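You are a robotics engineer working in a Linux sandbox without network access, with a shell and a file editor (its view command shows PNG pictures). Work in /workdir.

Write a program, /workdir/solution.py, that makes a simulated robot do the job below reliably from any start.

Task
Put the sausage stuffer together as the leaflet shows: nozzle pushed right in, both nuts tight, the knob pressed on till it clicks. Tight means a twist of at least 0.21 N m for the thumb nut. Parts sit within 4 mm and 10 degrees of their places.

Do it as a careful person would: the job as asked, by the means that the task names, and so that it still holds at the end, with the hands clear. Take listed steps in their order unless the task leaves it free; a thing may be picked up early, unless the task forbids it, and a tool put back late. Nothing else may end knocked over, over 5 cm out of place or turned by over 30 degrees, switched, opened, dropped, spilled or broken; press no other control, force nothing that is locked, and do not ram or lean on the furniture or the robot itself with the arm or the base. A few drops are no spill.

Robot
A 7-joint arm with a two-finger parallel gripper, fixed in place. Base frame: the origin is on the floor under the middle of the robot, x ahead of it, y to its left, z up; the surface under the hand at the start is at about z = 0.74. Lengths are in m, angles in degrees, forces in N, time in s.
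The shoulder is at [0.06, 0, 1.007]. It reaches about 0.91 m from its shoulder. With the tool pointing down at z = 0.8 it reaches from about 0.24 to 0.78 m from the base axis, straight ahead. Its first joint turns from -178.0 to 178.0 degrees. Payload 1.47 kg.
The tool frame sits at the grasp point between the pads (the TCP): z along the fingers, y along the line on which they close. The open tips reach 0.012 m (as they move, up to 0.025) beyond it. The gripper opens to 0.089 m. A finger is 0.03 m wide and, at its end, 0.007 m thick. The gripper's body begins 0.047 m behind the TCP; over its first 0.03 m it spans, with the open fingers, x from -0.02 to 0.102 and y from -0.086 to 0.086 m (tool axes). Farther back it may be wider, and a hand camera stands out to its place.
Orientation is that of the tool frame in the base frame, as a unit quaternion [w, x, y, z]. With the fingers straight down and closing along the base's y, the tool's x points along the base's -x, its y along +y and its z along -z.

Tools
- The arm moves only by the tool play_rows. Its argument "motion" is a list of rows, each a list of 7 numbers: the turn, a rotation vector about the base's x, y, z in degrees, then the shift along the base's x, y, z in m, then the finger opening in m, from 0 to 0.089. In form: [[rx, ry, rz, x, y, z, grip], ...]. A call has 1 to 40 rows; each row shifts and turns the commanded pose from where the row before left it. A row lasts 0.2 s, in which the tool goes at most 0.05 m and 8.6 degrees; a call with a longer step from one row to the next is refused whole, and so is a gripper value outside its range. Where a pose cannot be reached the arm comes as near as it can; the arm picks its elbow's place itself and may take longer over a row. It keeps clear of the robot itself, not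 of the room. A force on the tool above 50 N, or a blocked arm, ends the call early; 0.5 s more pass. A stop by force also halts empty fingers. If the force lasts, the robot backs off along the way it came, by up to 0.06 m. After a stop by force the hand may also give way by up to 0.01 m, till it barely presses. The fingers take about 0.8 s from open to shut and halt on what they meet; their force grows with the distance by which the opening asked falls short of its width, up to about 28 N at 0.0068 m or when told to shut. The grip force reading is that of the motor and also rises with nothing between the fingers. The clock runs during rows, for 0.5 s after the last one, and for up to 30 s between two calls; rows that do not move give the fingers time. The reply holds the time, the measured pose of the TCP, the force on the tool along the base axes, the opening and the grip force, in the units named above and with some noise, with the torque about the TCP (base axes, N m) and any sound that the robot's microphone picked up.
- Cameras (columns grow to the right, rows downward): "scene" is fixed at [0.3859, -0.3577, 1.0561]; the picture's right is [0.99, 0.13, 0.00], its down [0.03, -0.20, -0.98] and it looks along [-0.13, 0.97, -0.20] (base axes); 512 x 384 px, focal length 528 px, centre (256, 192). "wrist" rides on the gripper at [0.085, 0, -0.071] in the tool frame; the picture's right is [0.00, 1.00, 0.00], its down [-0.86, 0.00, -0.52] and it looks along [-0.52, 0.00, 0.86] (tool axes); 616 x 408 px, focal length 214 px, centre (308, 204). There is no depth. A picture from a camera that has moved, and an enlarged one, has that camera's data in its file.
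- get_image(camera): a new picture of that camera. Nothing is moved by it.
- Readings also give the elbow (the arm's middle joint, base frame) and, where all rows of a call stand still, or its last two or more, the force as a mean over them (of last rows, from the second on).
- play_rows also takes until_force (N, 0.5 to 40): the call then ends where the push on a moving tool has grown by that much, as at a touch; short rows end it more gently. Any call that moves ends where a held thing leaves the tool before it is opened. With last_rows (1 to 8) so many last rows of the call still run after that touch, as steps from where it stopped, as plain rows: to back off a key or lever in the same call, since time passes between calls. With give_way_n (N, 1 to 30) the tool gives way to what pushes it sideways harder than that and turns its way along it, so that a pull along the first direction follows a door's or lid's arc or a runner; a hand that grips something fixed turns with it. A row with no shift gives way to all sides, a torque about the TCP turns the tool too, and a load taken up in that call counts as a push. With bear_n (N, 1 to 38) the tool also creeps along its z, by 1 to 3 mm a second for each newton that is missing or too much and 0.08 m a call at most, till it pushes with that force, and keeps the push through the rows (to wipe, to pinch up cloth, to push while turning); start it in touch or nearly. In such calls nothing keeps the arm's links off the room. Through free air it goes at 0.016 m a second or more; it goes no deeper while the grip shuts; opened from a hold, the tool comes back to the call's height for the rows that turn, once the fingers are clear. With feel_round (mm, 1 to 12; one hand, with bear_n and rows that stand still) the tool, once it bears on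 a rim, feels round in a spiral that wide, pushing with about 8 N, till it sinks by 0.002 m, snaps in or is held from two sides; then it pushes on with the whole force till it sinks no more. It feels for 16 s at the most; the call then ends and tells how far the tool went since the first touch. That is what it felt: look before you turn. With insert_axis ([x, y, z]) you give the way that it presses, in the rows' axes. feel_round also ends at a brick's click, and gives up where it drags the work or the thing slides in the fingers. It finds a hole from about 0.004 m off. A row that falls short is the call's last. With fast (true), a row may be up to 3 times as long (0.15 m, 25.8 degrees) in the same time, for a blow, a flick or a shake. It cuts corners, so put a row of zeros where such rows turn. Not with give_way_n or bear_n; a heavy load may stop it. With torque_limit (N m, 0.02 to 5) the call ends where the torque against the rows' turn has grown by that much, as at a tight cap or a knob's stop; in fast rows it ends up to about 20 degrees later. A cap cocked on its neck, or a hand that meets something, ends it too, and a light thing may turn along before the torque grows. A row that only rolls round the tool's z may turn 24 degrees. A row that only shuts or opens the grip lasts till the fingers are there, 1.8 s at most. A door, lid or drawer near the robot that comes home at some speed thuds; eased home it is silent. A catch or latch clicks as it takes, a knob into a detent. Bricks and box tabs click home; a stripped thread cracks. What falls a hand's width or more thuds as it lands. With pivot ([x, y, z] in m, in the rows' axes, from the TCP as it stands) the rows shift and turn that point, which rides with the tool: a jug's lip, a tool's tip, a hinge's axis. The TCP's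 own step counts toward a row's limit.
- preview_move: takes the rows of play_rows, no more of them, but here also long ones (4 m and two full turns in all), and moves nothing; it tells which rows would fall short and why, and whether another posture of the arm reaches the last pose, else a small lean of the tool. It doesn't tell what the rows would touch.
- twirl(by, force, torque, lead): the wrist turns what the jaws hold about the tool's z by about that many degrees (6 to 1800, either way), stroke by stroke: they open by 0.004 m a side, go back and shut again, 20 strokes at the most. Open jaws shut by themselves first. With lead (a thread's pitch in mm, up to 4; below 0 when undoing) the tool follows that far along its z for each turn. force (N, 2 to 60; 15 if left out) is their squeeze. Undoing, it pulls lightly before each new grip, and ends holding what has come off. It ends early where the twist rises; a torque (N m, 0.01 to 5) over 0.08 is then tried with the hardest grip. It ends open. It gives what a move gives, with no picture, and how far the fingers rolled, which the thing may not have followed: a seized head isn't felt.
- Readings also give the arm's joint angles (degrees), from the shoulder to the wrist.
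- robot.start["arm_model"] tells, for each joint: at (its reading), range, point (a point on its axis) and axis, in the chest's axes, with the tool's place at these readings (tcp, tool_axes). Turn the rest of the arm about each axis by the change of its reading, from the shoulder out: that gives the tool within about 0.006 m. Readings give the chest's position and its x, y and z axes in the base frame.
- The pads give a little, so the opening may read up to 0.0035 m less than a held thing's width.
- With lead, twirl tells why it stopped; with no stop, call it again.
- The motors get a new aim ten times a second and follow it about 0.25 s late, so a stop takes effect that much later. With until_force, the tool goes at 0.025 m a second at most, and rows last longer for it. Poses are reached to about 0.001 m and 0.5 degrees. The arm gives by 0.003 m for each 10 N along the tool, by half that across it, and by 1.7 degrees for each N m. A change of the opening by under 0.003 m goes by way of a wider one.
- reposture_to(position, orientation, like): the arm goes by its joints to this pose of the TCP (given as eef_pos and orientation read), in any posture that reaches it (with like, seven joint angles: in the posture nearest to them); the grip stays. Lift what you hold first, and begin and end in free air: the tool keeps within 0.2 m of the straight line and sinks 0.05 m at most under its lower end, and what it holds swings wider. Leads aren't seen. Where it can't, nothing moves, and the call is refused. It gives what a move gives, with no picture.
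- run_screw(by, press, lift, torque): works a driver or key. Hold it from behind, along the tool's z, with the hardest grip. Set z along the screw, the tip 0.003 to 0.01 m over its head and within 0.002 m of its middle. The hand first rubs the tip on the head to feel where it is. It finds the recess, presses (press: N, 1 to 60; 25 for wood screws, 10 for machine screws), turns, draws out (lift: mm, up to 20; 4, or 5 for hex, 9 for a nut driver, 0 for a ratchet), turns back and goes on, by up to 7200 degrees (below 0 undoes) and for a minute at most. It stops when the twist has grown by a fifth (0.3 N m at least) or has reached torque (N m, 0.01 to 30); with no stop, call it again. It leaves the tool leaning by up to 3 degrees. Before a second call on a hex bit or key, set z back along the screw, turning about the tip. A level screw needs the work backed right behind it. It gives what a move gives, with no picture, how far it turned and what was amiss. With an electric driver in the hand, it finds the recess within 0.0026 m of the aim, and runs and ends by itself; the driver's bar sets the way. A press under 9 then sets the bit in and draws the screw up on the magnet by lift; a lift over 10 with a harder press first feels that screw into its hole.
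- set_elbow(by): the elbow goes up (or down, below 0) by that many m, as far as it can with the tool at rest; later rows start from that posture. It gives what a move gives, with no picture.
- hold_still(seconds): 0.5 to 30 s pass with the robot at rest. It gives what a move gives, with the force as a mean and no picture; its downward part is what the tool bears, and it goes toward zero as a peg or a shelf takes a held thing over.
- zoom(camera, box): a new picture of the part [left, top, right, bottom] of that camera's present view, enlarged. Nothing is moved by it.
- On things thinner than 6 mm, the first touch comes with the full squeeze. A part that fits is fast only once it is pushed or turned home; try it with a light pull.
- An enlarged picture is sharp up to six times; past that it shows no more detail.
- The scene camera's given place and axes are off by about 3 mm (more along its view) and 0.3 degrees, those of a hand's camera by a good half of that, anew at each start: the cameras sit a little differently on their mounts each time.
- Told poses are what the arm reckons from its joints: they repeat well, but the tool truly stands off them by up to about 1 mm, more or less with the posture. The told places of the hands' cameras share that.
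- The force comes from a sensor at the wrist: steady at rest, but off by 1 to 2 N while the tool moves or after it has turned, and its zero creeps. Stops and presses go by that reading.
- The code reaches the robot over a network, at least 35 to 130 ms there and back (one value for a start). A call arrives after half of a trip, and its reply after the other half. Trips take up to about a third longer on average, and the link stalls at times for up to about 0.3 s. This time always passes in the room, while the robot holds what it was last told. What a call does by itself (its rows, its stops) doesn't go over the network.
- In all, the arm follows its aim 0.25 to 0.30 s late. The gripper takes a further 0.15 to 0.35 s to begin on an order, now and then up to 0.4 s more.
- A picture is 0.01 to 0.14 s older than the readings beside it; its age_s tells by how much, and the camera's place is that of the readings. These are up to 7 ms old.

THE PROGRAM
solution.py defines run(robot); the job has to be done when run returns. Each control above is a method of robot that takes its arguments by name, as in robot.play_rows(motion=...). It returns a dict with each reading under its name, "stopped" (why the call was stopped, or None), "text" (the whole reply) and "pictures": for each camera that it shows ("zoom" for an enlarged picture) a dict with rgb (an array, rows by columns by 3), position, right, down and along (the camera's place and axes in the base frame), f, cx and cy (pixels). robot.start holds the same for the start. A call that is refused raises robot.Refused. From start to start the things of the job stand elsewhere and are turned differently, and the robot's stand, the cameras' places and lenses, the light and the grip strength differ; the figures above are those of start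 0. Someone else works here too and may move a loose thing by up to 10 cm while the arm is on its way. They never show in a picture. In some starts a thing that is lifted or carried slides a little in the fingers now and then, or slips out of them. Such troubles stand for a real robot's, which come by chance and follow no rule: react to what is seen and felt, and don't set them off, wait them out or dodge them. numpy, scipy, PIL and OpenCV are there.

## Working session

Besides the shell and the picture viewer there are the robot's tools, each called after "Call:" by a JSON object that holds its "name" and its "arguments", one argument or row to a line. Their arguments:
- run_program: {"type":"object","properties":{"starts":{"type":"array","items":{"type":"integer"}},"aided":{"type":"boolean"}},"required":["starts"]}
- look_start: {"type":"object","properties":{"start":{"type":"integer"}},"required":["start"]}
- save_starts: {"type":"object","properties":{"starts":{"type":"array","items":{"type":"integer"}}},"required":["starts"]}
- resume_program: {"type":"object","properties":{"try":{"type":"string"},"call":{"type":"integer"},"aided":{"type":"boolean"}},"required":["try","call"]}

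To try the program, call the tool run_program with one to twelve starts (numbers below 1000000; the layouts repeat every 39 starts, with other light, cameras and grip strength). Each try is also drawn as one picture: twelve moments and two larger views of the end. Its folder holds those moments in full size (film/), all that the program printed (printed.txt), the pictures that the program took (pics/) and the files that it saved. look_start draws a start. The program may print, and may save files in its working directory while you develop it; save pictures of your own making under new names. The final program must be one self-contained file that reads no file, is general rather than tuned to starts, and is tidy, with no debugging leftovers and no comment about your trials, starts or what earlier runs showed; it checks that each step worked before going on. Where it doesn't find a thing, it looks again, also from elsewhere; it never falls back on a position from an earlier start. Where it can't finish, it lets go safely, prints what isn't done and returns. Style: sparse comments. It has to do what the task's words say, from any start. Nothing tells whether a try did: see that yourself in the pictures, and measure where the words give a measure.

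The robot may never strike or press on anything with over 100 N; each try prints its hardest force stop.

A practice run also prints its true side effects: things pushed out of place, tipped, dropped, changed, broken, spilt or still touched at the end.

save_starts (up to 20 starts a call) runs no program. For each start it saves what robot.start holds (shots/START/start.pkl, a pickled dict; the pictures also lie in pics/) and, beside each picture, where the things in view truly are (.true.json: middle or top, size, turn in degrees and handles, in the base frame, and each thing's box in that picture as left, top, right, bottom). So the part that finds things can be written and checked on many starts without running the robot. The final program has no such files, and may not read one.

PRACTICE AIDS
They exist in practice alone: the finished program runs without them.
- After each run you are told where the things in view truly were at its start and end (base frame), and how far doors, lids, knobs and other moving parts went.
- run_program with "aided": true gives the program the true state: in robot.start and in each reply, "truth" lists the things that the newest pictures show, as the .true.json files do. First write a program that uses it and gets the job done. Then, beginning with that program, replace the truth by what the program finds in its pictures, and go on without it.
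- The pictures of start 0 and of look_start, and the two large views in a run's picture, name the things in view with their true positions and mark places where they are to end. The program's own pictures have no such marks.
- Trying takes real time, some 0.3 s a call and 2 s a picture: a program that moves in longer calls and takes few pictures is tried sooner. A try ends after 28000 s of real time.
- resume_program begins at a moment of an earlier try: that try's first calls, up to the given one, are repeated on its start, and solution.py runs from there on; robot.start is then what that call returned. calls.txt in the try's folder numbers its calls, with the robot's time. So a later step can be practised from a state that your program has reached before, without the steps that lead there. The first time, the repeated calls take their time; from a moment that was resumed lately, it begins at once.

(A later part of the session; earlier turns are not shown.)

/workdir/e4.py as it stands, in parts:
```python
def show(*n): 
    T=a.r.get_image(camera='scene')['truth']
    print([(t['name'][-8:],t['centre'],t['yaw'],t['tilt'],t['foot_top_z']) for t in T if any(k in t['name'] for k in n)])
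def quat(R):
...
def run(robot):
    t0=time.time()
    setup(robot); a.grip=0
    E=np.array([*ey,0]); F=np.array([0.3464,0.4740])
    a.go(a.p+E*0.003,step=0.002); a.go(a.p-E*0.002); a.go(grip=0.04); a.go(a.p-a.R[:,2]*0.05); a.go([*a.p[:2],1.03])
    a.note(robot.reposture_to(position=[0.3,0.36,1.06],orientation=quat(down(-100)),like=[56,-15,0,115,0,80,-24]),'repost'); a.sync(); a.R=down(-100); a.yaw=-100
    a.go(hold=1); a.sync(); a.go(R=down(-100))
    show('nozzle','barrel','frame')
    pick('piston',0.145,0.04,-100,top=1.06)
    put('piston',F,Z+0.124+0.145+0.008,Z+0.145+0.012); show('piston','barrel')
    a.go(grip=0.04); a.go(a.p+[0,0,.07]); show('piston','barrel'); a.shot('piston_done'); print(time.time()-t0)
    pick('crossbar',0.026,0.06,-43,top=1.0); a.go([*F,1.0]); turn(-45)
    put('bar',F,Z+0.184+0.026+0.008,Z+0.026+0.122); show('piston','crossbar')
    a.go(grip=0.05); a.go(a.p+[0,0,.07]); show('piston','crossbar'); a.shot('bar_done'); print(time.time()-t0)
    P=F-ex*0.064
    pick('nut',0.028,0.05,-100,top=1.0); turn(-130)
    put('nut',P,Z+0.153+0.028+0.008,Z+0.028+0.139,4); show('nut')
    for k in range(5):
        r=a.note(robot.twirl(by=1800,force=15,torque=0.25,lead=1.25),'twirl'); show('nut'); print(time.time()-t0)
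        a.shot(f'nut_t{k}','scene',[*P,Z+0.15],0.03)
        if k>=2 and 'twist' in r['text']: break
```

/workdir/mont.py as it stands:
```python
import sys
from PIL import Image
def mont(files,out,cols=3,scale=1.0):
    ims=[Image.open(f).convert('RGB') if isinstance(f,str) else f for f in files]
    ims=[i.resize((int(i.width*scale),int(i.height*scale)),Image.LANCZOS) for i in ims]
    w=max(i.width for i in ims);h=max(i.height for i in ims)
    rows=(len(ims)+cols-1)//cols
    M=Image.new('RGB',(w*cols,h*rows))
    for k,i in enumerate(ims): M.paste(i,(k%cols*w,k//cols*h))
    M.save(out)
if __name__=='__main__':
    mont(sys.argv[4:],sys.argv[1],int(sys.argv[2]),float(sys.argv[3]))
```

View /workdir/tmp/m.png

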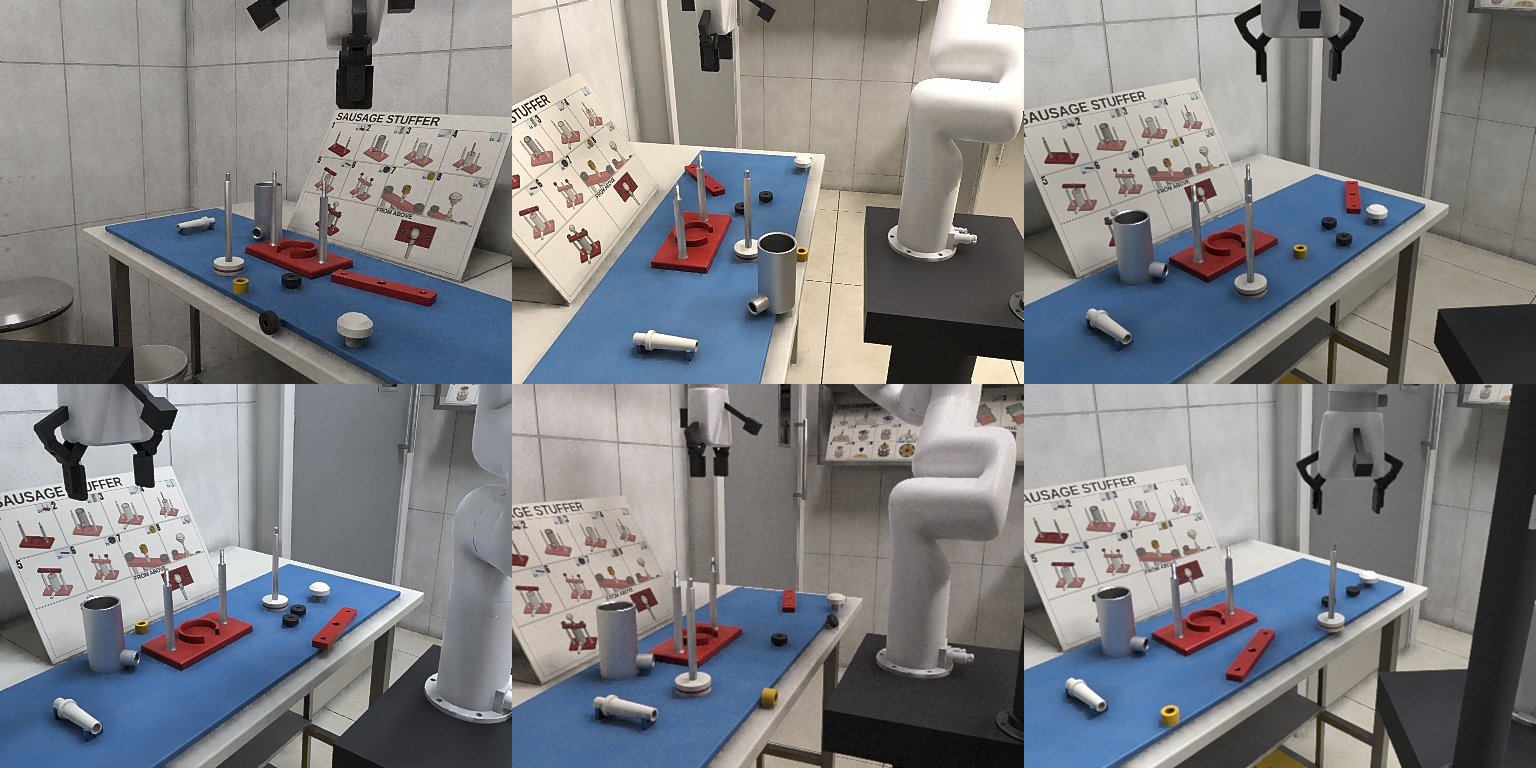

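View /workdir/tmp/m2.png

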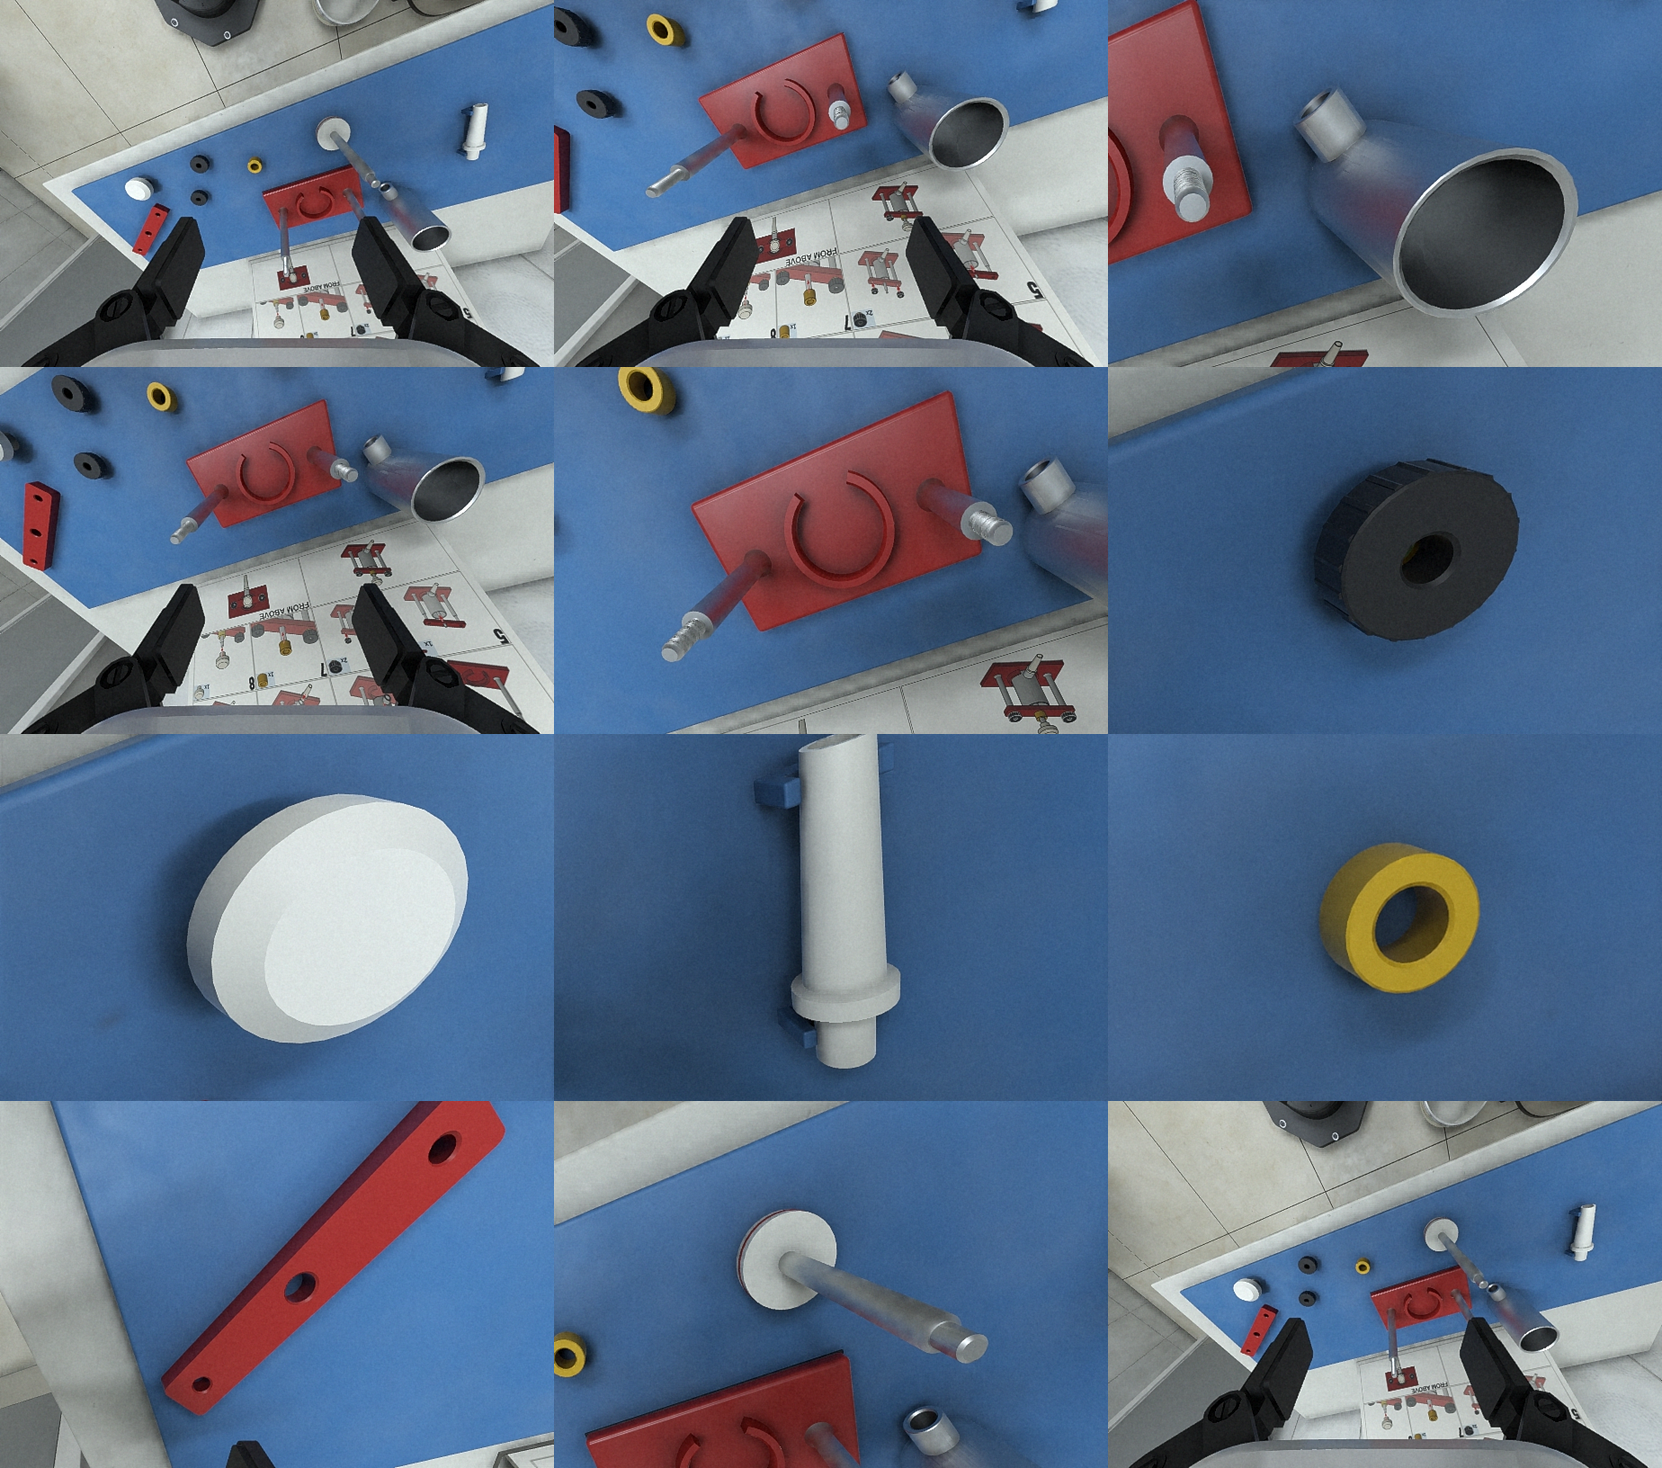

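```bash
mkdir -p /workdir/src && cd /workdir && cat > src/a_geometry.py <<'EOF'
"""Assembles the sausage stuffer: barrel, nozzle, piston, crossbar, two nuts, stop ring, knob.

Parts are found by matching their shapes to the cameras' pictures. Poses are 4 x 4 matrices in
the base frame; lengths are in metres, except for the shapes, which are drawn in millimetres.
"""
from functools import lru_cache

import cv2
import numpy as np
from scipy.spatial.transform import Rotation

MM = 0.001
X, Y, Z = np.eye(3)
TABLE_TOP = 0.74
BOARD_TOP = 0.754
RED, YELLOW, BLACK, WHITE, STEEL, BLUE = range(6)


# ---------------------------------------------------------------- geometry

def unit(v):
    return v / (np.linalg.norm(v, axis=-1, keepdims=True) + 1e-12)


def wrap(angle):
    return (angle + 180) % 360 - 180


def bearing(v):
    return np.degrees(np.arctan2(v[..., 1], v[..., 0]))


def angle_between(a, b):
    return np.degrees(np.arccos(np.clip((unit(a) * unit(b)).sum(-1), -1, 1)))


def shift(v):
    pose = np.eye(4)
    pose[:3, 3] = v
    return pose


def turn(rotvec, about=(0, 0, 0)):
    pose = np.eye(4)
    pose[:3, :3] = Rotation.from_rotvec(rotvec, degrees=True).as_matrix()
    pose[:3, 3] = about - pose[:3, :3] @ about
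    return pose


def inverse(pose):
    return np.linalg.inv(pose)


def apply(pose, points):
    return points @ pose[:3, :3].T + pose[:3, 3]


def difference(a, b):
    """Rotation vector (degrees) and shift that lead from pose a to pose b."""
    spin = Rotation.from_matrix(b[:3, :3] @ a[:3, :3].T).as_rotvec(degrees=True)
    return spin, b[:3, 3] - a[:3, 3]


def spread(length, spacing):
    count = max(1, int(np.ceil(length / spacing)))
    return (np.arange(count) + 0.5) / count


def thin(rows, most):
    return rows if len(rows) <= most else rows[np.linspace(0, len(rows) - 1, most).astype(int)]


def crossing(solids, points, ways, margin):
    """Where the lines points + t * ways enter and leave each convex solid, grown by margin."""
    depth = solids[..., :3] @ points.T + solids[..., 3:] - margin
    rate = solids[..., :3] @ np.atleast_2d(ways).T
    rate = np.where(np.abs(rate) < 1e-9, 1e-9, rate)
    t = -depth / rate
    return np.where(rate < 0, t, -np.inf).max(1), np.where(rate > 0, t, np.inf).min(1)


def blocked(solids, points, eye, margin):
    if not len(solids) or not len(points):
        return np.zeros(len(points), bool)
    enter, leave = crossing(solids, points, eye - points, margin)
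    return (np.maximum(enter, 0) < np.minimum(leave, 1)).any(0)


class Shape:
    """A rigid body as convex solids, sharp edges and coloured surface points."""
    SIDES = 12

    def __init__(self, spacing=4):
        self.spacing = spacing
        self.solids = np.zeros((0, self.SIDES + 2, 4))
        self.edges = np.zeros((0, 4, 3))     # point, tangent, normals of the two faces
        self.flanks = np.zeros((0, 12))      # centre, axis, two cross axes' first, radius, normal
        self.skin = np.zeros((0, 7))         # point, normal, colour

    def _solid(self, planes, at):
        planes = np.array(planes, float) * [1, 1, 1, MM]
        planes = np.resize(planes, (self.SIDES + 2, 4)) @ inverse(at)
        self.solids = np.concatenate([self.solids, planes[None]])

    def _edge(self, points, tangents, first, second, at):
        rows = np.stack(np.broadcast_arrays(points * MM, tangents, first, second), 1) @ at[:3, :3].T
        rows[:, 0] += at[:3, 3]
        self.edges = np.concatenate([self.edges, rows])

    def _patch(self, points, normals, colour, at):
        normals = np.broadcast_to(normals, points.shape) @ at[:3, :3].T
        rows = np.c_[apply(at, points * MM), normals, np.full(len(points), colour)]
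        self.skin = np.concatenate([self.skin, rows])

    def _spokes(self, radius, gap=0):
        share = spread(max(2 * np.pi * radius, 14 * self.spacing), self.spacing)
        angle = np.radians(-90 + gap + share * (360 - 2 * gap))
        return np.c_[np.cos(angle), np.sin(angle), 0 * angle]

    def lathe(self, profile, at=np.eye(4), gap=0):
        """A turned body. profile: (radius, height, colour) round its section, anticlockwise."""
        corners = np.array([corner[:2] for corner in profile], float)
        steps = np.roll(corners, -1, 0) - corners
        normals = unit(steps[:, ::-1] * [1, -1])
        for i, ((r, z), (dr, dz), (nr, nz)) in enumerate(zip(corners, steps, normals)):
            if r > 0:
                out = self._spokes(r, gap)
                before = out * normals[i - 1, 0] + Z * normals[i - 1, 1]
                self._edge(out * r + Z * z, np.cross(Z, out), before, out * nr + Z * nz, at)
            if dz < 0:
                continue
            for share in spread(np.hypot(dr, dz), self.spacing):
                radius, height = r + share * dr, z + share * dz
                out = self._spokes(radius, gap)
                self._patch(out * radius + Z * height, out * nr + Z * nz, profile[i][2], at)
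                if dz > 2 and not gap:
                    row = np.r_[apply(at, Z * height * MM), at[:3, 2], at[:3, 0], radius * MM, nr, nz]
                    self.flanks = np.concatenate([self.flanks, row[None]])
            if dz > 0:
                reach = (nr * r + nz * z) - nr * r * (1 - np.cos(np.pi / self.SIDES))
                sides = [(nr * np.cos(a), nr * np.sin(a), nz, -reach)
                         for a in np.arange(self.SIDES) * 2 * np.pi / self.SIDES]
                self._solid(sides + [(0, 0, -1, z), (0, 0, 1, -z - dz)], at)
        return self

    def block(self, low, high, colour, at=np.eye(4)):
        low, high = np.minimum(low, high), np.maximum(low, high)
        size, axes = high - low, np.eye(3)
        self._solid([(*-axes[i], low[i]) for i in range(3)] + [(*axes[i], -high[i]) for i in range(3)], at)
        for i, j, k in ((0, 1, 2), (1, 2, 0), (2, 0, 1)):
            line = low + np.outer(spread(size[i], self.spacing), axes[i] * size[i])
            sheet = (line[:, None] + np.outer(spread(size[j], self.spacing), axes[j] * size[j])).reshape(-1, 3)
            for a in (0, 1):
                self._patch(sheet + a * axes[k] * size[k], axes[k] * (2 * a - 1), colour, at)
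                for b in (0, 1):
                    points = line + a * axes[k] * size[k] + b * axes[j] * size[j]
                    self._edge(points, axes[i], axes[k] * (2 * a - 1), axes[j] * (2 * b - 1), at)
        return self

    def hole(self, x, radius, heights):
        out = self._spokes(radius)
        for height, facing in zip(heights, (-Z, Z)):
            self._edge(out * radius + X * x + Z * height, np.cross(Z, out), facing, -out, np.eye(4))
        self.skin = self.skin[np.hypot(self.skin[:, 0] / MM - x, self.skin[:, 1] / MM) > radius + 1]
        return self

    @property
    def points(self):
        return np.concatenate([self.edges[:, 0], self.skin[:, :3]])

    def outline(self, eye):
        """Edge points facing the eye, as rows: point, tangent, whether it lies on a contour."""
        facing = np.einsum('nij,nj->ni', self.edges[:, 2:], eye - self.edges[:, 0]) > 0
        rows = [np.c_[self.edges[:, 0], self.edges[:, 1], ~facing.all(1)][facing.any(1)]]
        centre, axis = self.flanks[:, :3], self.flanks[:, 3:6]
        radius, nr, nz = self.flanks[:, 9:].T[:, :, None]
        height = ((eye - centre) * axis).sum(1, keepdims=True)
        across = eye - centre - height * axis
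        cosine = (nr * radius - nz * height) / (nr * np.linalg.norm(across, axis=1, keepdims=True) + 1e-9)
        for side in (-1, 1):
            out = cosine * unit(across) + side * np.sqrt(np.maximum(1 - cosine ** 2, 0)) * np.cross(axis, unit(across))
            found = np.c_[centre + radius * out, nr * axis - nz * out, np.ones(len(out))]
            rows.append(found[np.abs(cosine[:, 0]) < 1])
        rows = np.concatenate(rows)
        return rows[~blocked(self.solids, rows[:, :3], eye, -0.15 * MM)]

    def face(self, eye, most):
        """Some surface points that the eye sees, as rows: point, colour."""
        toward = (self.skin[:, 3:6] * unit(eye - self.skin[:, :3])).sum(1)
        rows = thin(self.skin[toward > 0.3], most)
        return rows[~blocked(self.solids, rows[:, :3], eye, -0.15 * MM)][:, [0, 1, 2, 6]]


# ---------------------------------------------------------------- the things

POST_X, POST_TOP, SHOULDER_TOP, BASE_TOP = 64 * MM, 153 * MM, 125 * MM, 14 * MM
OUTLET = shift(Z * 20 * MM) @ turn(X * 90)

BOARD = Shape(25).block((-440, -150, -14), (440, 150, 0), BLUE)
FRAME = Shape(6).block((-90, -50, 0), (90, 50, 14), RED)
FRAME.lathe([(32, 14, RED), (36.5, 14, RED), (36.5, 28, RED), (32, 28, RED)], gap=29)
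for side in (-1, 1):
    FRAME.lathe([(0, 14, STEEL), (7, 14, STEEL), (7, 125, STEEL), (4, 125, STEEL), (4, 152, STEEL),
                 (0, 152.5, STEEL)], shift(X * side * POST_X))
BARREL = Shape(6).lathe([(0, 0, STEEL), (28.8, 0, STEEL), (28.8, 110, STEEL), (25.8, 110, STEEL),
                         (25.8, 4, STEEL), (0, 4, STEEL)])
BARREL.spacing = 3
BARREL.lathe([(9, 28, STEEL), (12.5, 28, STEEL), (12.5, 51, STEEL), (9, 51, STEEL)], OUTLET)
NOZZLE = Shape().lathe([(5.5, 0, WHITE), (7.5, 0, WHITE), (7.5, 20, WHITE), (13, 20, WHITE), (13, 26, WHITE),
                        (10, 26, WHITE), (7.5, 88, WHITE), (5.5, 88, WHITE)])
PISTON = Shape(5).lathe([(0, 0, WHITE), (25, 0, STEEL), (25, 18, WHITE), (6, 18, STEEL), (6, 154, STEEL),
                         (4.2, 154, STEEL), (4.2, 167, STEEL), (0, 167, STEEL)])
CROSSBAR = Shape(5).block((-80, -15, 0), (80, 15, 13), RED)
CROSSBAR.hole(-64, 5, (0, 13)).hole(0, 7, (0, 13)).hole(64, 5, (0, 13))
NUT = Shape(3).lathe([(4.5, 0, YELLOW), (9, 0, YELLOW), (9, 5, BLACK), (15, 5, BLACK), (15, 18, BLACK),
                      (4.5, 18, BLACK)])
RING = Shape(3).lathe([(7, 0, YELLOW), (12, 0, YELLOW), (12, 18, YELLOW), (7, 18, YELLOW)])
KNOB = Shape().lathe([(4.5, 0, WHITE), (10, 0, WHITE), (10, 18, WHITE), (21, 18, WHITE), (21, 28, WHITE),
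                      (15, 34, WHITE), (0, 34, WHITE)])


def finger_reach(opening):
    """How far the finger tips stand beyond the TCP."""
    return np.sqrt(0.055 ** 2 - (opening / 2 - 0.009) ** 2) - 0.030


@lru_cache(maxsize=None)
def hand_shape(opening_mm):
    half, tip = opening_mm / 2, finger_reach(opening_mm * MM) / MM
    hand = Shape(9)
    for side in (-1, 1):
        hand.block((-15, side * half, tip - 40), (15, side * (half + 8), tip), BLACK)
        hand.block((-16, side * half, tip - 56), (16, side * (half + 20), tip - 34), BLACK)
        hand.block((-16, side * 10, -95), (16, side * max(half + 42, 60), tip - 50), BLACK)
    hand.spacing = 20
    hand.block((-38, -52, -150), (38, 52, -47), WHITE)
    hand.block((30, -22, -100), (102, 22, -47), BLACK)
    hand.block((-50, -50, -290), (50, 50, -150), WHITE)
    return hand


class Thing:
    """A shape with its present pose; pose is None while it is lost."""

    def __init__(self, name, shape, pose=None):
        self.name, self.shape, self.pose = name, shape, pose
        self.middle = (shape.points.min(0) + shape.points.max(0)) / 2
        self.radius = np.linalg.norm(shape.points - self.middle, axis=1).max()

    @property
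    def centre(self):
        return apply(self.pose, self.middle)

    @property
    def solids(self):
        return self.shape.solids @ inverse(self.pose)

    @property
    def points(self):
        return apply(self.pose, self.shape.points)
EOF
cat > src/b_vision.py <<'EOF'


# ---------------------------------------------------------------- pictures

def ramp(value, zero, one):
    return np.clip((value - zero) / (one - zero), 0, 1)


class View:
    """One picture with its camera. mount is the correction to the camera's told pose."""
    BINS = 8

    def __init__(self, picture, mount, hand):
        self.rgb = picture['rgb'].astype(np.float32)
        self.told = shift(picture['position'])
        axes = np.c_[picture['right'], picture['down'], picture['along']]
        self.told[:3, :3] = Rotation.from_matrix(axes).as_matrix()
        self.mount, self.hand = mount, hand
        self.f, self.middle = picture['f'], np.array([picture['cx'], picture['cy']])
        self.size = np.array(self.rgb.shape[1::-1])
        red, green, blue = cv2.blur(self.rgb, (5, 5)).transpose(2, 0, 1)
        board = (blue > 1.6 * red + 5) & (blue > 1.15 * green)
        self.rgb /= np.percentile(blue[board], 60) if board.mean() > 0.02 else 140
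        self._levels, self._maps = {}, {}

    @property
    def pose(self):
        return self.told @ self.mount

    @property
    def eye(self):
        return self.pose[:3, 3]

    def project(self, points):
        local = apply(inverse(self.pose), points)
        depth = np.maximum(local[..., 2], 1e-3)
        return self.middle + self.f * local[..., :2] / depth[..., None], depth

    def on_plane(self, pixels, height):
        rays = np.c_[(pixels - self.middle) / self.f, np.ones(len(pixels))] @ self.pose[:3, :3].T
        return self.eye + rays * ((height - self.eye[2]) / np.minimum(rays[:, 2:], -1e-3))

    def shows(self, points, others):
        """Which points lie in the picture, clear of the hand and the other things."""
        pixels, _ = self.project(points)
        seen = ((pixels > 3) & (pixels < self.size - 3)).all(1)
        if seen.any():
            middle = points[seen].mean(0)
            extent = np.linalg.norm(points[seen] - middle, axis=1).max()
            way = self.eye - middle
            for other in [self.hand, *others]:
                share = np.clip((other.centre - middle) @ way / (way @ way), 0, 1)
                if np.linalg.norm(middle + share * way - other.centre) < other.radius + extent:
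                    margin = 0.7 * MM if other is self.hand else -0.1 * MM
                    seen[seen] = ~blocked(other.solids, points[seen], self.eye, margin)
        return seen

    def level(self, grain, depth):
        """The number of halvings after which a pixel is about grain wide at this depth."""
        return int(np.clip(np.round(np.log2(grain * self.f / depth)), 0, 4))

    def image(self, level):
        if level not in self._levels:
            small = cv2.resize(self.rgb, None, fx=0.5 ** level, fy=0.5 ** level, interpolation=cv2.INTER_AREA)
            self._levels[level] = cv2.GaussianBlur(small, (0, 0), 0.7)
        return self._levels[level]

    def maps(self, level):
        """Per pixel, from 0 to 1: an edge in each of BINS directions, then each colour."""
        if level not in self._maps:
            image = self.image(level)
            gx, gy = (cv2.Sobel(np.sqrt(image + 0.02), cv2.CV_32F, *order) / 8 for order in ((1, 0), (0, 1)))
            slopes = [np.linalg.norm(gx * np.cos(a) + gy * np.sin(a), axis=2)
                      for a in np.arange(self.BINS, dtype=np.float32) * np.pi / self.BINS]
            steepest = cv2.dilate(np.max(slopes, 0), np.ones((5, 5)))
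            edges = [ramp(slopes[i] - slopes[i - self.BINS // 2], 0.004, 0.022) * ramp(slopes[i] / (steepest + 1e-6), 0.15, 0.6)
                     for i in range(self.BINS)]
            r, g, b = image.transpose(2, 0, 1)
            top, low = image.max(2), image.min(2)
            red = ramp((r - np.maximum(g, b)) / (top + 0.1), 0.1, 0.28)
            yellow = ramp((np.minimum(r, g) - b) / (top + 0.1), 0.14, 0.3) * ramp(g / (r + 0.01), 0.45, 0.6)
            blue = ramp((b - r) / (top + 0.1), 0.25, 0.42)
            plain = (1 - red) * (1 - yellow) * (1 - blue)
            colours = [red * (1 - yellow), yellow, plain * ramp(top, 0.7, 0.5), plain * ramp(low, 0.45, 0.75),
                       0.6 + 0.4 * plain, blue]
            self._maps[level] = np.array(edges + colours, np.float32)
        return self._maps[level]

    def read(self, level, layers, points):
        maps = self.maps(level)
        pixels = (self.project(points)[0] * 0.5 ** level).astype(int)
        return maps[layers, pixels[..., 1].clip(0, maps.shape[1] - 1), pixels[..., 0].clip(0, maps.shape[2] - 1)]

    def edge_points(self, shape, pose, others, contours=False, most=900):
        """The shape's visible edge points, their normals in the picture, and the share in view."""
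        rows = shape.outline(apply(inverse(pose), self.eye))
        rows = thin(rows[rows[:, 6] > 0] if contours else rows, most)
        points, tangents = apply(pose, rows[:, :3]), rows[:, 3:6] @ pose[:3, :3].T
        seen = self.shows(points, others)
        points, tangents = points[seen], tangents[seen]
        along = unit(self.project(points + tangents * 1e-4)[0] - self.project(points)[0])
        return points, along[:, ::-1] * [1, -1], seen.sum() / max(len(seen), 1)

    def edge_offsets(self, points, normals, reach):
        """How far along its normal the picture's edge lies from each point, and how clear it is."""
        pixels, depth = self.project(points)
        level = self.level(reach / 5, np.median(depth))
        step = np.maximum(reach / 5 * self.f / depth * 0.5 ** level, 0.45)
        steps = np.arange(-8, 9)
        line = pixels[:, None] * 0.5 ** level - 0.5 + (normals * step[:, None])[:, None] * steps[:, None]
        aside = (normals[:, ::-1] * [1, -1] * step[:, None])[:, None]
        profile = sum(cv2.remap(self.image(level), (line + k * aside).astype(np.float32), None, cv2.INTER_LINEAR,
                                borderMode=cv2.BORDER_REPLICATE) for k in (-1.5, 0, 1.5)) / 3
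        profile = np.sqrt(profile + 0.02)
        slope = np.linalg.norm(profile[:, 2:] - profile[:, :-2], axis=2) / (2 * step[:, None])
        left, here, right = slope[:, :-2], slope[:, 1:-1], slope[:, 2:]
        merit = np.sqrt(here) * np.exp(-(steps[2:-2] / 6) ** 2) * ((here >= left) & (here > right))
        best = np.arange(len(points)), merit.argmax(1)
        fine = 0.5 * (left[best] - right[best]) / np.minimum(left[best] - 2 * here[best] + right[best], -1e-9)
        offset = (steps[2:-2][best[1]] + fine.clip(-1, 1)) * step * 2 ** level * depth / self.f
        return offset, ramp(here[best], 0.004, 0.025) * (merit[best] > 0)


def likeness(shape, pose, views, others, grain, shifts=np.zeros((1, 3))):
    """How well the pictures show the shape at each shift from pose (0 to 1), and how much is in view."""
    total, weight, best_share = np.zeros(len(shifts)), 0, 0
    for view in views:
        points, normals, share = view.edge_points(shape, pose, others, True, 90)
        face = shape.face(apply(inverse(pose), view.eye), 50)
        spots = apply(pose, face[:, :3])
        seen = view.shows(spots, others)
        if len(points) < 6 or seen.sum() < 2:
            continue
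        level = view.level(grain, np.median(view.project(points)[1]))
        bins = np.round(bearing(normals) / 180 * View.BINS).astype(int) % View.BINS
        edges = view.read(level, bins, points + shifts[:, None]).mean(1)
        colours = view.read(level, View.BINS + face[seen, 3].astype(int), spots[seen] + shifts[:, None]).mean(1)
        total += share * edges * colours
        weight += share
        best_share = max(best_share, share)
    return total / max(weight, 1e-9), best_share


def fit(thing, views, others, slack, reaches=(3 * MM, 1.5 * MM, 0.8 * MM), axes=np.eye(3), calibrate=False):
    """Moves the thing onto its edges in the pictures.

    slack: how far it may be off, as turns (degrees) about and shifts along the three axes.
    With calibrate, the mount of the pictures' camera is fitted too.
    """
    slack = np.r_[np.radians(slack[:3]), slack[3:], np.array([0.004] * 3 + [0.002] * 3) * calibrate]
    moved = np.zeros(12)
    for reach in np.repeat(reaches, 2):
        rows, offsets, weights = [], [], []
        for view in views:
            points, normals, _ = view.edge_points(thing.shape, thing.pose, others)
            if len(points) < 6:
                continue
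            offset, clear = view.edge_offsets(points, normals, reach)
            local = apply(inverse(view.pose), points)
            push = np.c_[normals, -(normals * local[:, :2]).sum(1) / local[:, 2]]
            world = push @ view.pose[:3, :3].T
            rows.append(np.c_[np.cross(points - thing.centre, world) @ axes, world @ axes, -np.cross(local, push), -push])
            offsets.append(offset)
            weights.append(clear / (0.6 * MM + local[:, 2] / view.f) ** 2)
        if not rows:
            return
        rows, offsets, weights = np.concatenate(rows) * slack, np.concatenate(offsets), np.concatenate(weights)
        step = np.zeros(12)
        for _ in range(5):
            weighted = rows.T * weights / (1 + ((offsets - rows @ step) / (reach / 3)) ** 2)
            step = np.linalg.solve(weighted @ rows + np.eye(12), weighted @ offsets - moved)
        moved += step
        spin, slide, camera_spin, camera_slide = (step * slack).reshape(4, 3)
        thing.pose = shift(axes @ slide) @ turn(np.degrees(axes @ spin), thing.centre) @ thing.pose
        if calibrate:
            views[0].mount[:] = views[0].mount @ shift(camera_slide) @ turn(np.degrees(camera_spin))
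EOF
cat > vt.py <<'EOF'
# offline helpers
import pickle,glob,json,time,sys
src=''.join(open(f).read() for f in sorted(glob.glob('/workdir/src/[a-y]_*.py')))
exec(compile(src,'core','exec'))
from PIL import Image
from mont import mont
def qpose(p,q):
    T=shift(p);T[:3,:3]=Rotation.from_quat([*q[1:],q[0]]).as_matrix();return T
def loadview(f,mount=None):
    d=pickle.load(open(f,'rb'))
    v=View(d['pic'],np.eye(4) if mount is None else mount,Thing('hand',hand_shape(round(d['grip']*1000)),qpose(d['pos'],d['quat'])))
    v.raw=d['pic']['rgb'];v.truth=d.get('truth');return v
SH={'frame':FRAME,'barrel':BARREL,'nozzle':NOZZLE,'piston':PISTON,'crossbar':CROSSBAR,'nut':NUT,'ring':RING,'knob':KNOB,'board':BOARD}
def from_truth(t):
    n=t['name'].split()[-1]
    if n not in SH: return None
    th=Thing(n,SH[n]); R=turn(Z*t['yaw'])
    if n=='nozzle': R=R@turn(X*90)
    elif t['tilt']>5: R=R@turn(X*t['tilt'])
    th.pose=shift(t['centre'])@R@shift(-th.middle)
    if n=='board': th.pose[2,3]=BOARD_TOP
    elif t['tilt']<5: th.pose[2,3]=t['foot_top_z'][0]
    return th
def draw(v,things,scale=2,hand=False,col=(0,255,0)):
    im=cv2.resize(v.raw,None,fx=scale,fy=scale,interpolation=cv2.INTER_CUBIC)
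    for t in things:
        if t.pose is None: continue
        p,n,_=v.edge_points(t.shape,t.pose,[o for o in things if o is not t and o.pose is not None and o.name!='board'])
        for u in v.project(p)[0]: cv2.circle(im,tuple(int(x) for x in (u*scale-0.5)*8),6,col,-1,cv2.LINE_AA,3)
    if hand:
        h=v.hand; r=h.shape.outline(apply(inverse(h.pose),v.eye))
        u,d=v.project(apply(h.pose,r[:,:3]))
        for w in u[d>0.01]: cv2.circle(im,tuple(int(x) for x in w*scale),2,(255,0,255),-1)
    return Image.fromarray(im)
EOF
cat > t.py <<'EOF'
from vt import *
D='runs/005_start4/'
v=loadview(D+'ov.pkl'); things=[x for x in map(from_truth,v.truth) if x]
ims=[]
for n in ['frame','barrel','nozzle','piston','crossbar','nut','ring','knob']:
    v=loadview(D+n+'_z.pkl')
    th=min([t for t in things if t.name==n],key=lambda t:np.linalg.norm(v.project(t.centre)[0]-v.size/2))
    oth=[t for t in things if t is not th and t.name!='board']
    p0=th.pose.copy(); s0=likeness(th.shape,th.pose,[v],oth,1*MM)
    t0=time.time(); fit(th,[v],oth,[0,0,5,.005,.005,0]); 
    print(n,np.round(difference(p0,th.pose)[1]*1000,1),np.round(difference(p0,th.pose)[0],1),s0,likeness(th.shape,th.pose,[v],oth,1*MM),time.time()-t0)
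    ims.append(draw(v,[th],1))
for n in ['grip0','grip2','gripS0','gripS3']:
    ims.append(draw(loadview(D+n+'.pkl'),[],1,True))
mont(ims,'tmp/m.png',3)
EOF
python3 t.py
```

```text
frame [0. 0. 0.] [0. 0. 0.] (array([0.]), 0) (array([0.]), 0) 0.0027320384979248047
barrel [0. 0. 0.] [0. 0. 0.] (array([0.]), 0) (array([0.]), 0) 0.0018925666809082031
nozzle [0. 0. 0.] [0. 0. 0.] (array([0.]), 0) (array([0.]), 0) 0.001855611801147461
piston [0. 0. 0.] [0. 0. 0.] (array([0.]), 0) (array([0.]), 0) 0.0038480758666992188
crossbar [0. 0. 0.] [0. 0. 0.] (array([0.]), 0) (array([0.]), 0) 0.0017478466033935547
nut [0. 0. 0.] [0. 0. 0.] (array([0.]), 0) (array([0.]), 0) 0.001749277114868164
ring [0. 0. 0.] [0. 0. 0.] (array([0.]), 0) (array([0.]), 0) 0.0019621849060058594
knob [0. 0. 0.] [0. 0. 0.] (array([0.]), 0) (array([0.]), 0) 0.0021550655364990234
```

View /workdir/tmp/m.png

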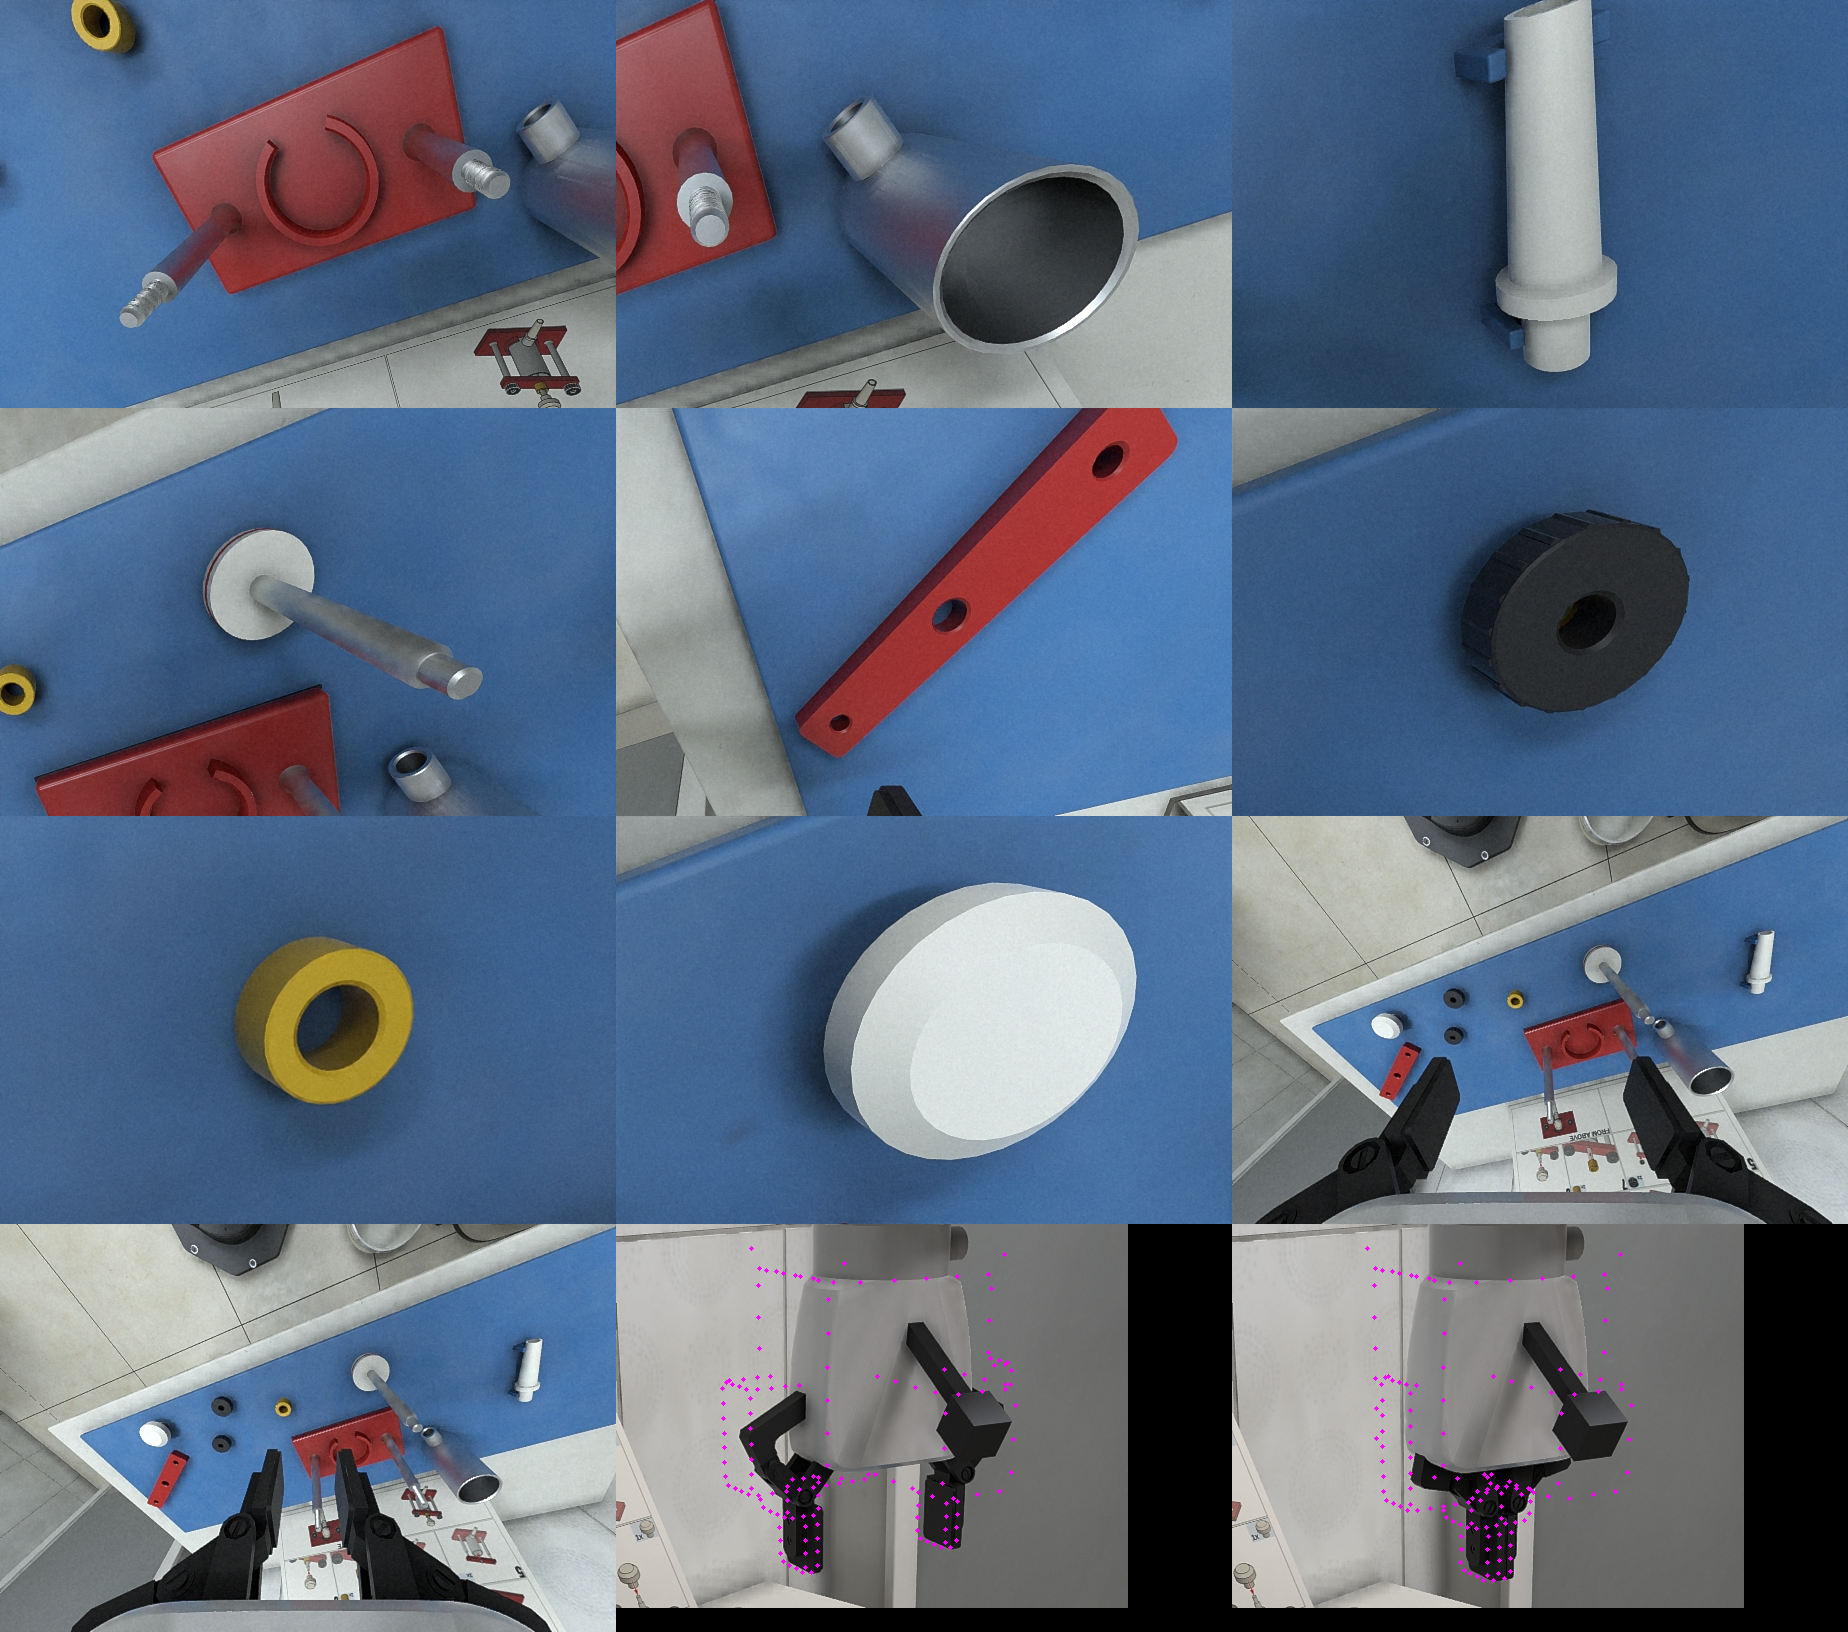

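```bash
cd /workdir && python3 - <<'EOF'
s=open('src/a_geometry.py').read()
s=s.replace("return (np.maximum(enter, 0) < np.minimum(leave, 1)).any(0)","return ((np.maximum(enter, 0) < leave) & (leave < 1)).any(0)")
open('src/a_geometry.py','w').write(s)
EOF
python3 t.py
```

```text
frame [-0.3  1.7  0. ] [ 0.  0. -0.] (array([0.62995822]), np.float64(1.0)) (array([0.79244826]), np.float64(1.0)) 0.017023563385009766
barrel [-0.6  2.5  0. ] [0. 0. 0.] (array([0.41150883]), np.float64(1.0)) (array([0.59261637]), np.float64(1.0)) 0.013609170913696289
nozzle [-0.8  2.7  0. ] [ 0.  -0.   0.2] (array([0.10921148]), np.float64(0.9012345679012346)) (array([0.80488292]), np.float64(0.9382716049382716)) 0.010753631591796875
piston [-0.5  3.   0. ] [0. 0. 0.] (array([0.62718958]), np.float64(1.0)) (array([0.90345965]), np.float64(1.0)) 0.013371467590332031
crossbar [-0.9  3.2  0. ] [ 0.   0.  -0.2] (array([0.07472818]), np.float64(0.9333333333333333)) (array([0.89532037]), np.float64(0.9333333333333333)) 0.009464502334594727
nut [-1.1  2.   0. ] [0. 0. 0.] (array([0.61450924]), np.float64(1.0)) (array([0.84908539]), np.float64(1.0)) 0.008623838424682617
ring [-0.4  1.2  0. ] [ 0.  0. -0.] (array([0.83690854]), np.float64(1.0)) (array([0.9667415]), np.float64(1.0)) 0.008509635925292969
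knob [-1.5  3.1  0. ] [0. 0. 0.] (array([0.4057821]), np.float64(1.0)) (array([0.97082396]), np.float64(1.0)) 0.009071588516235352
```

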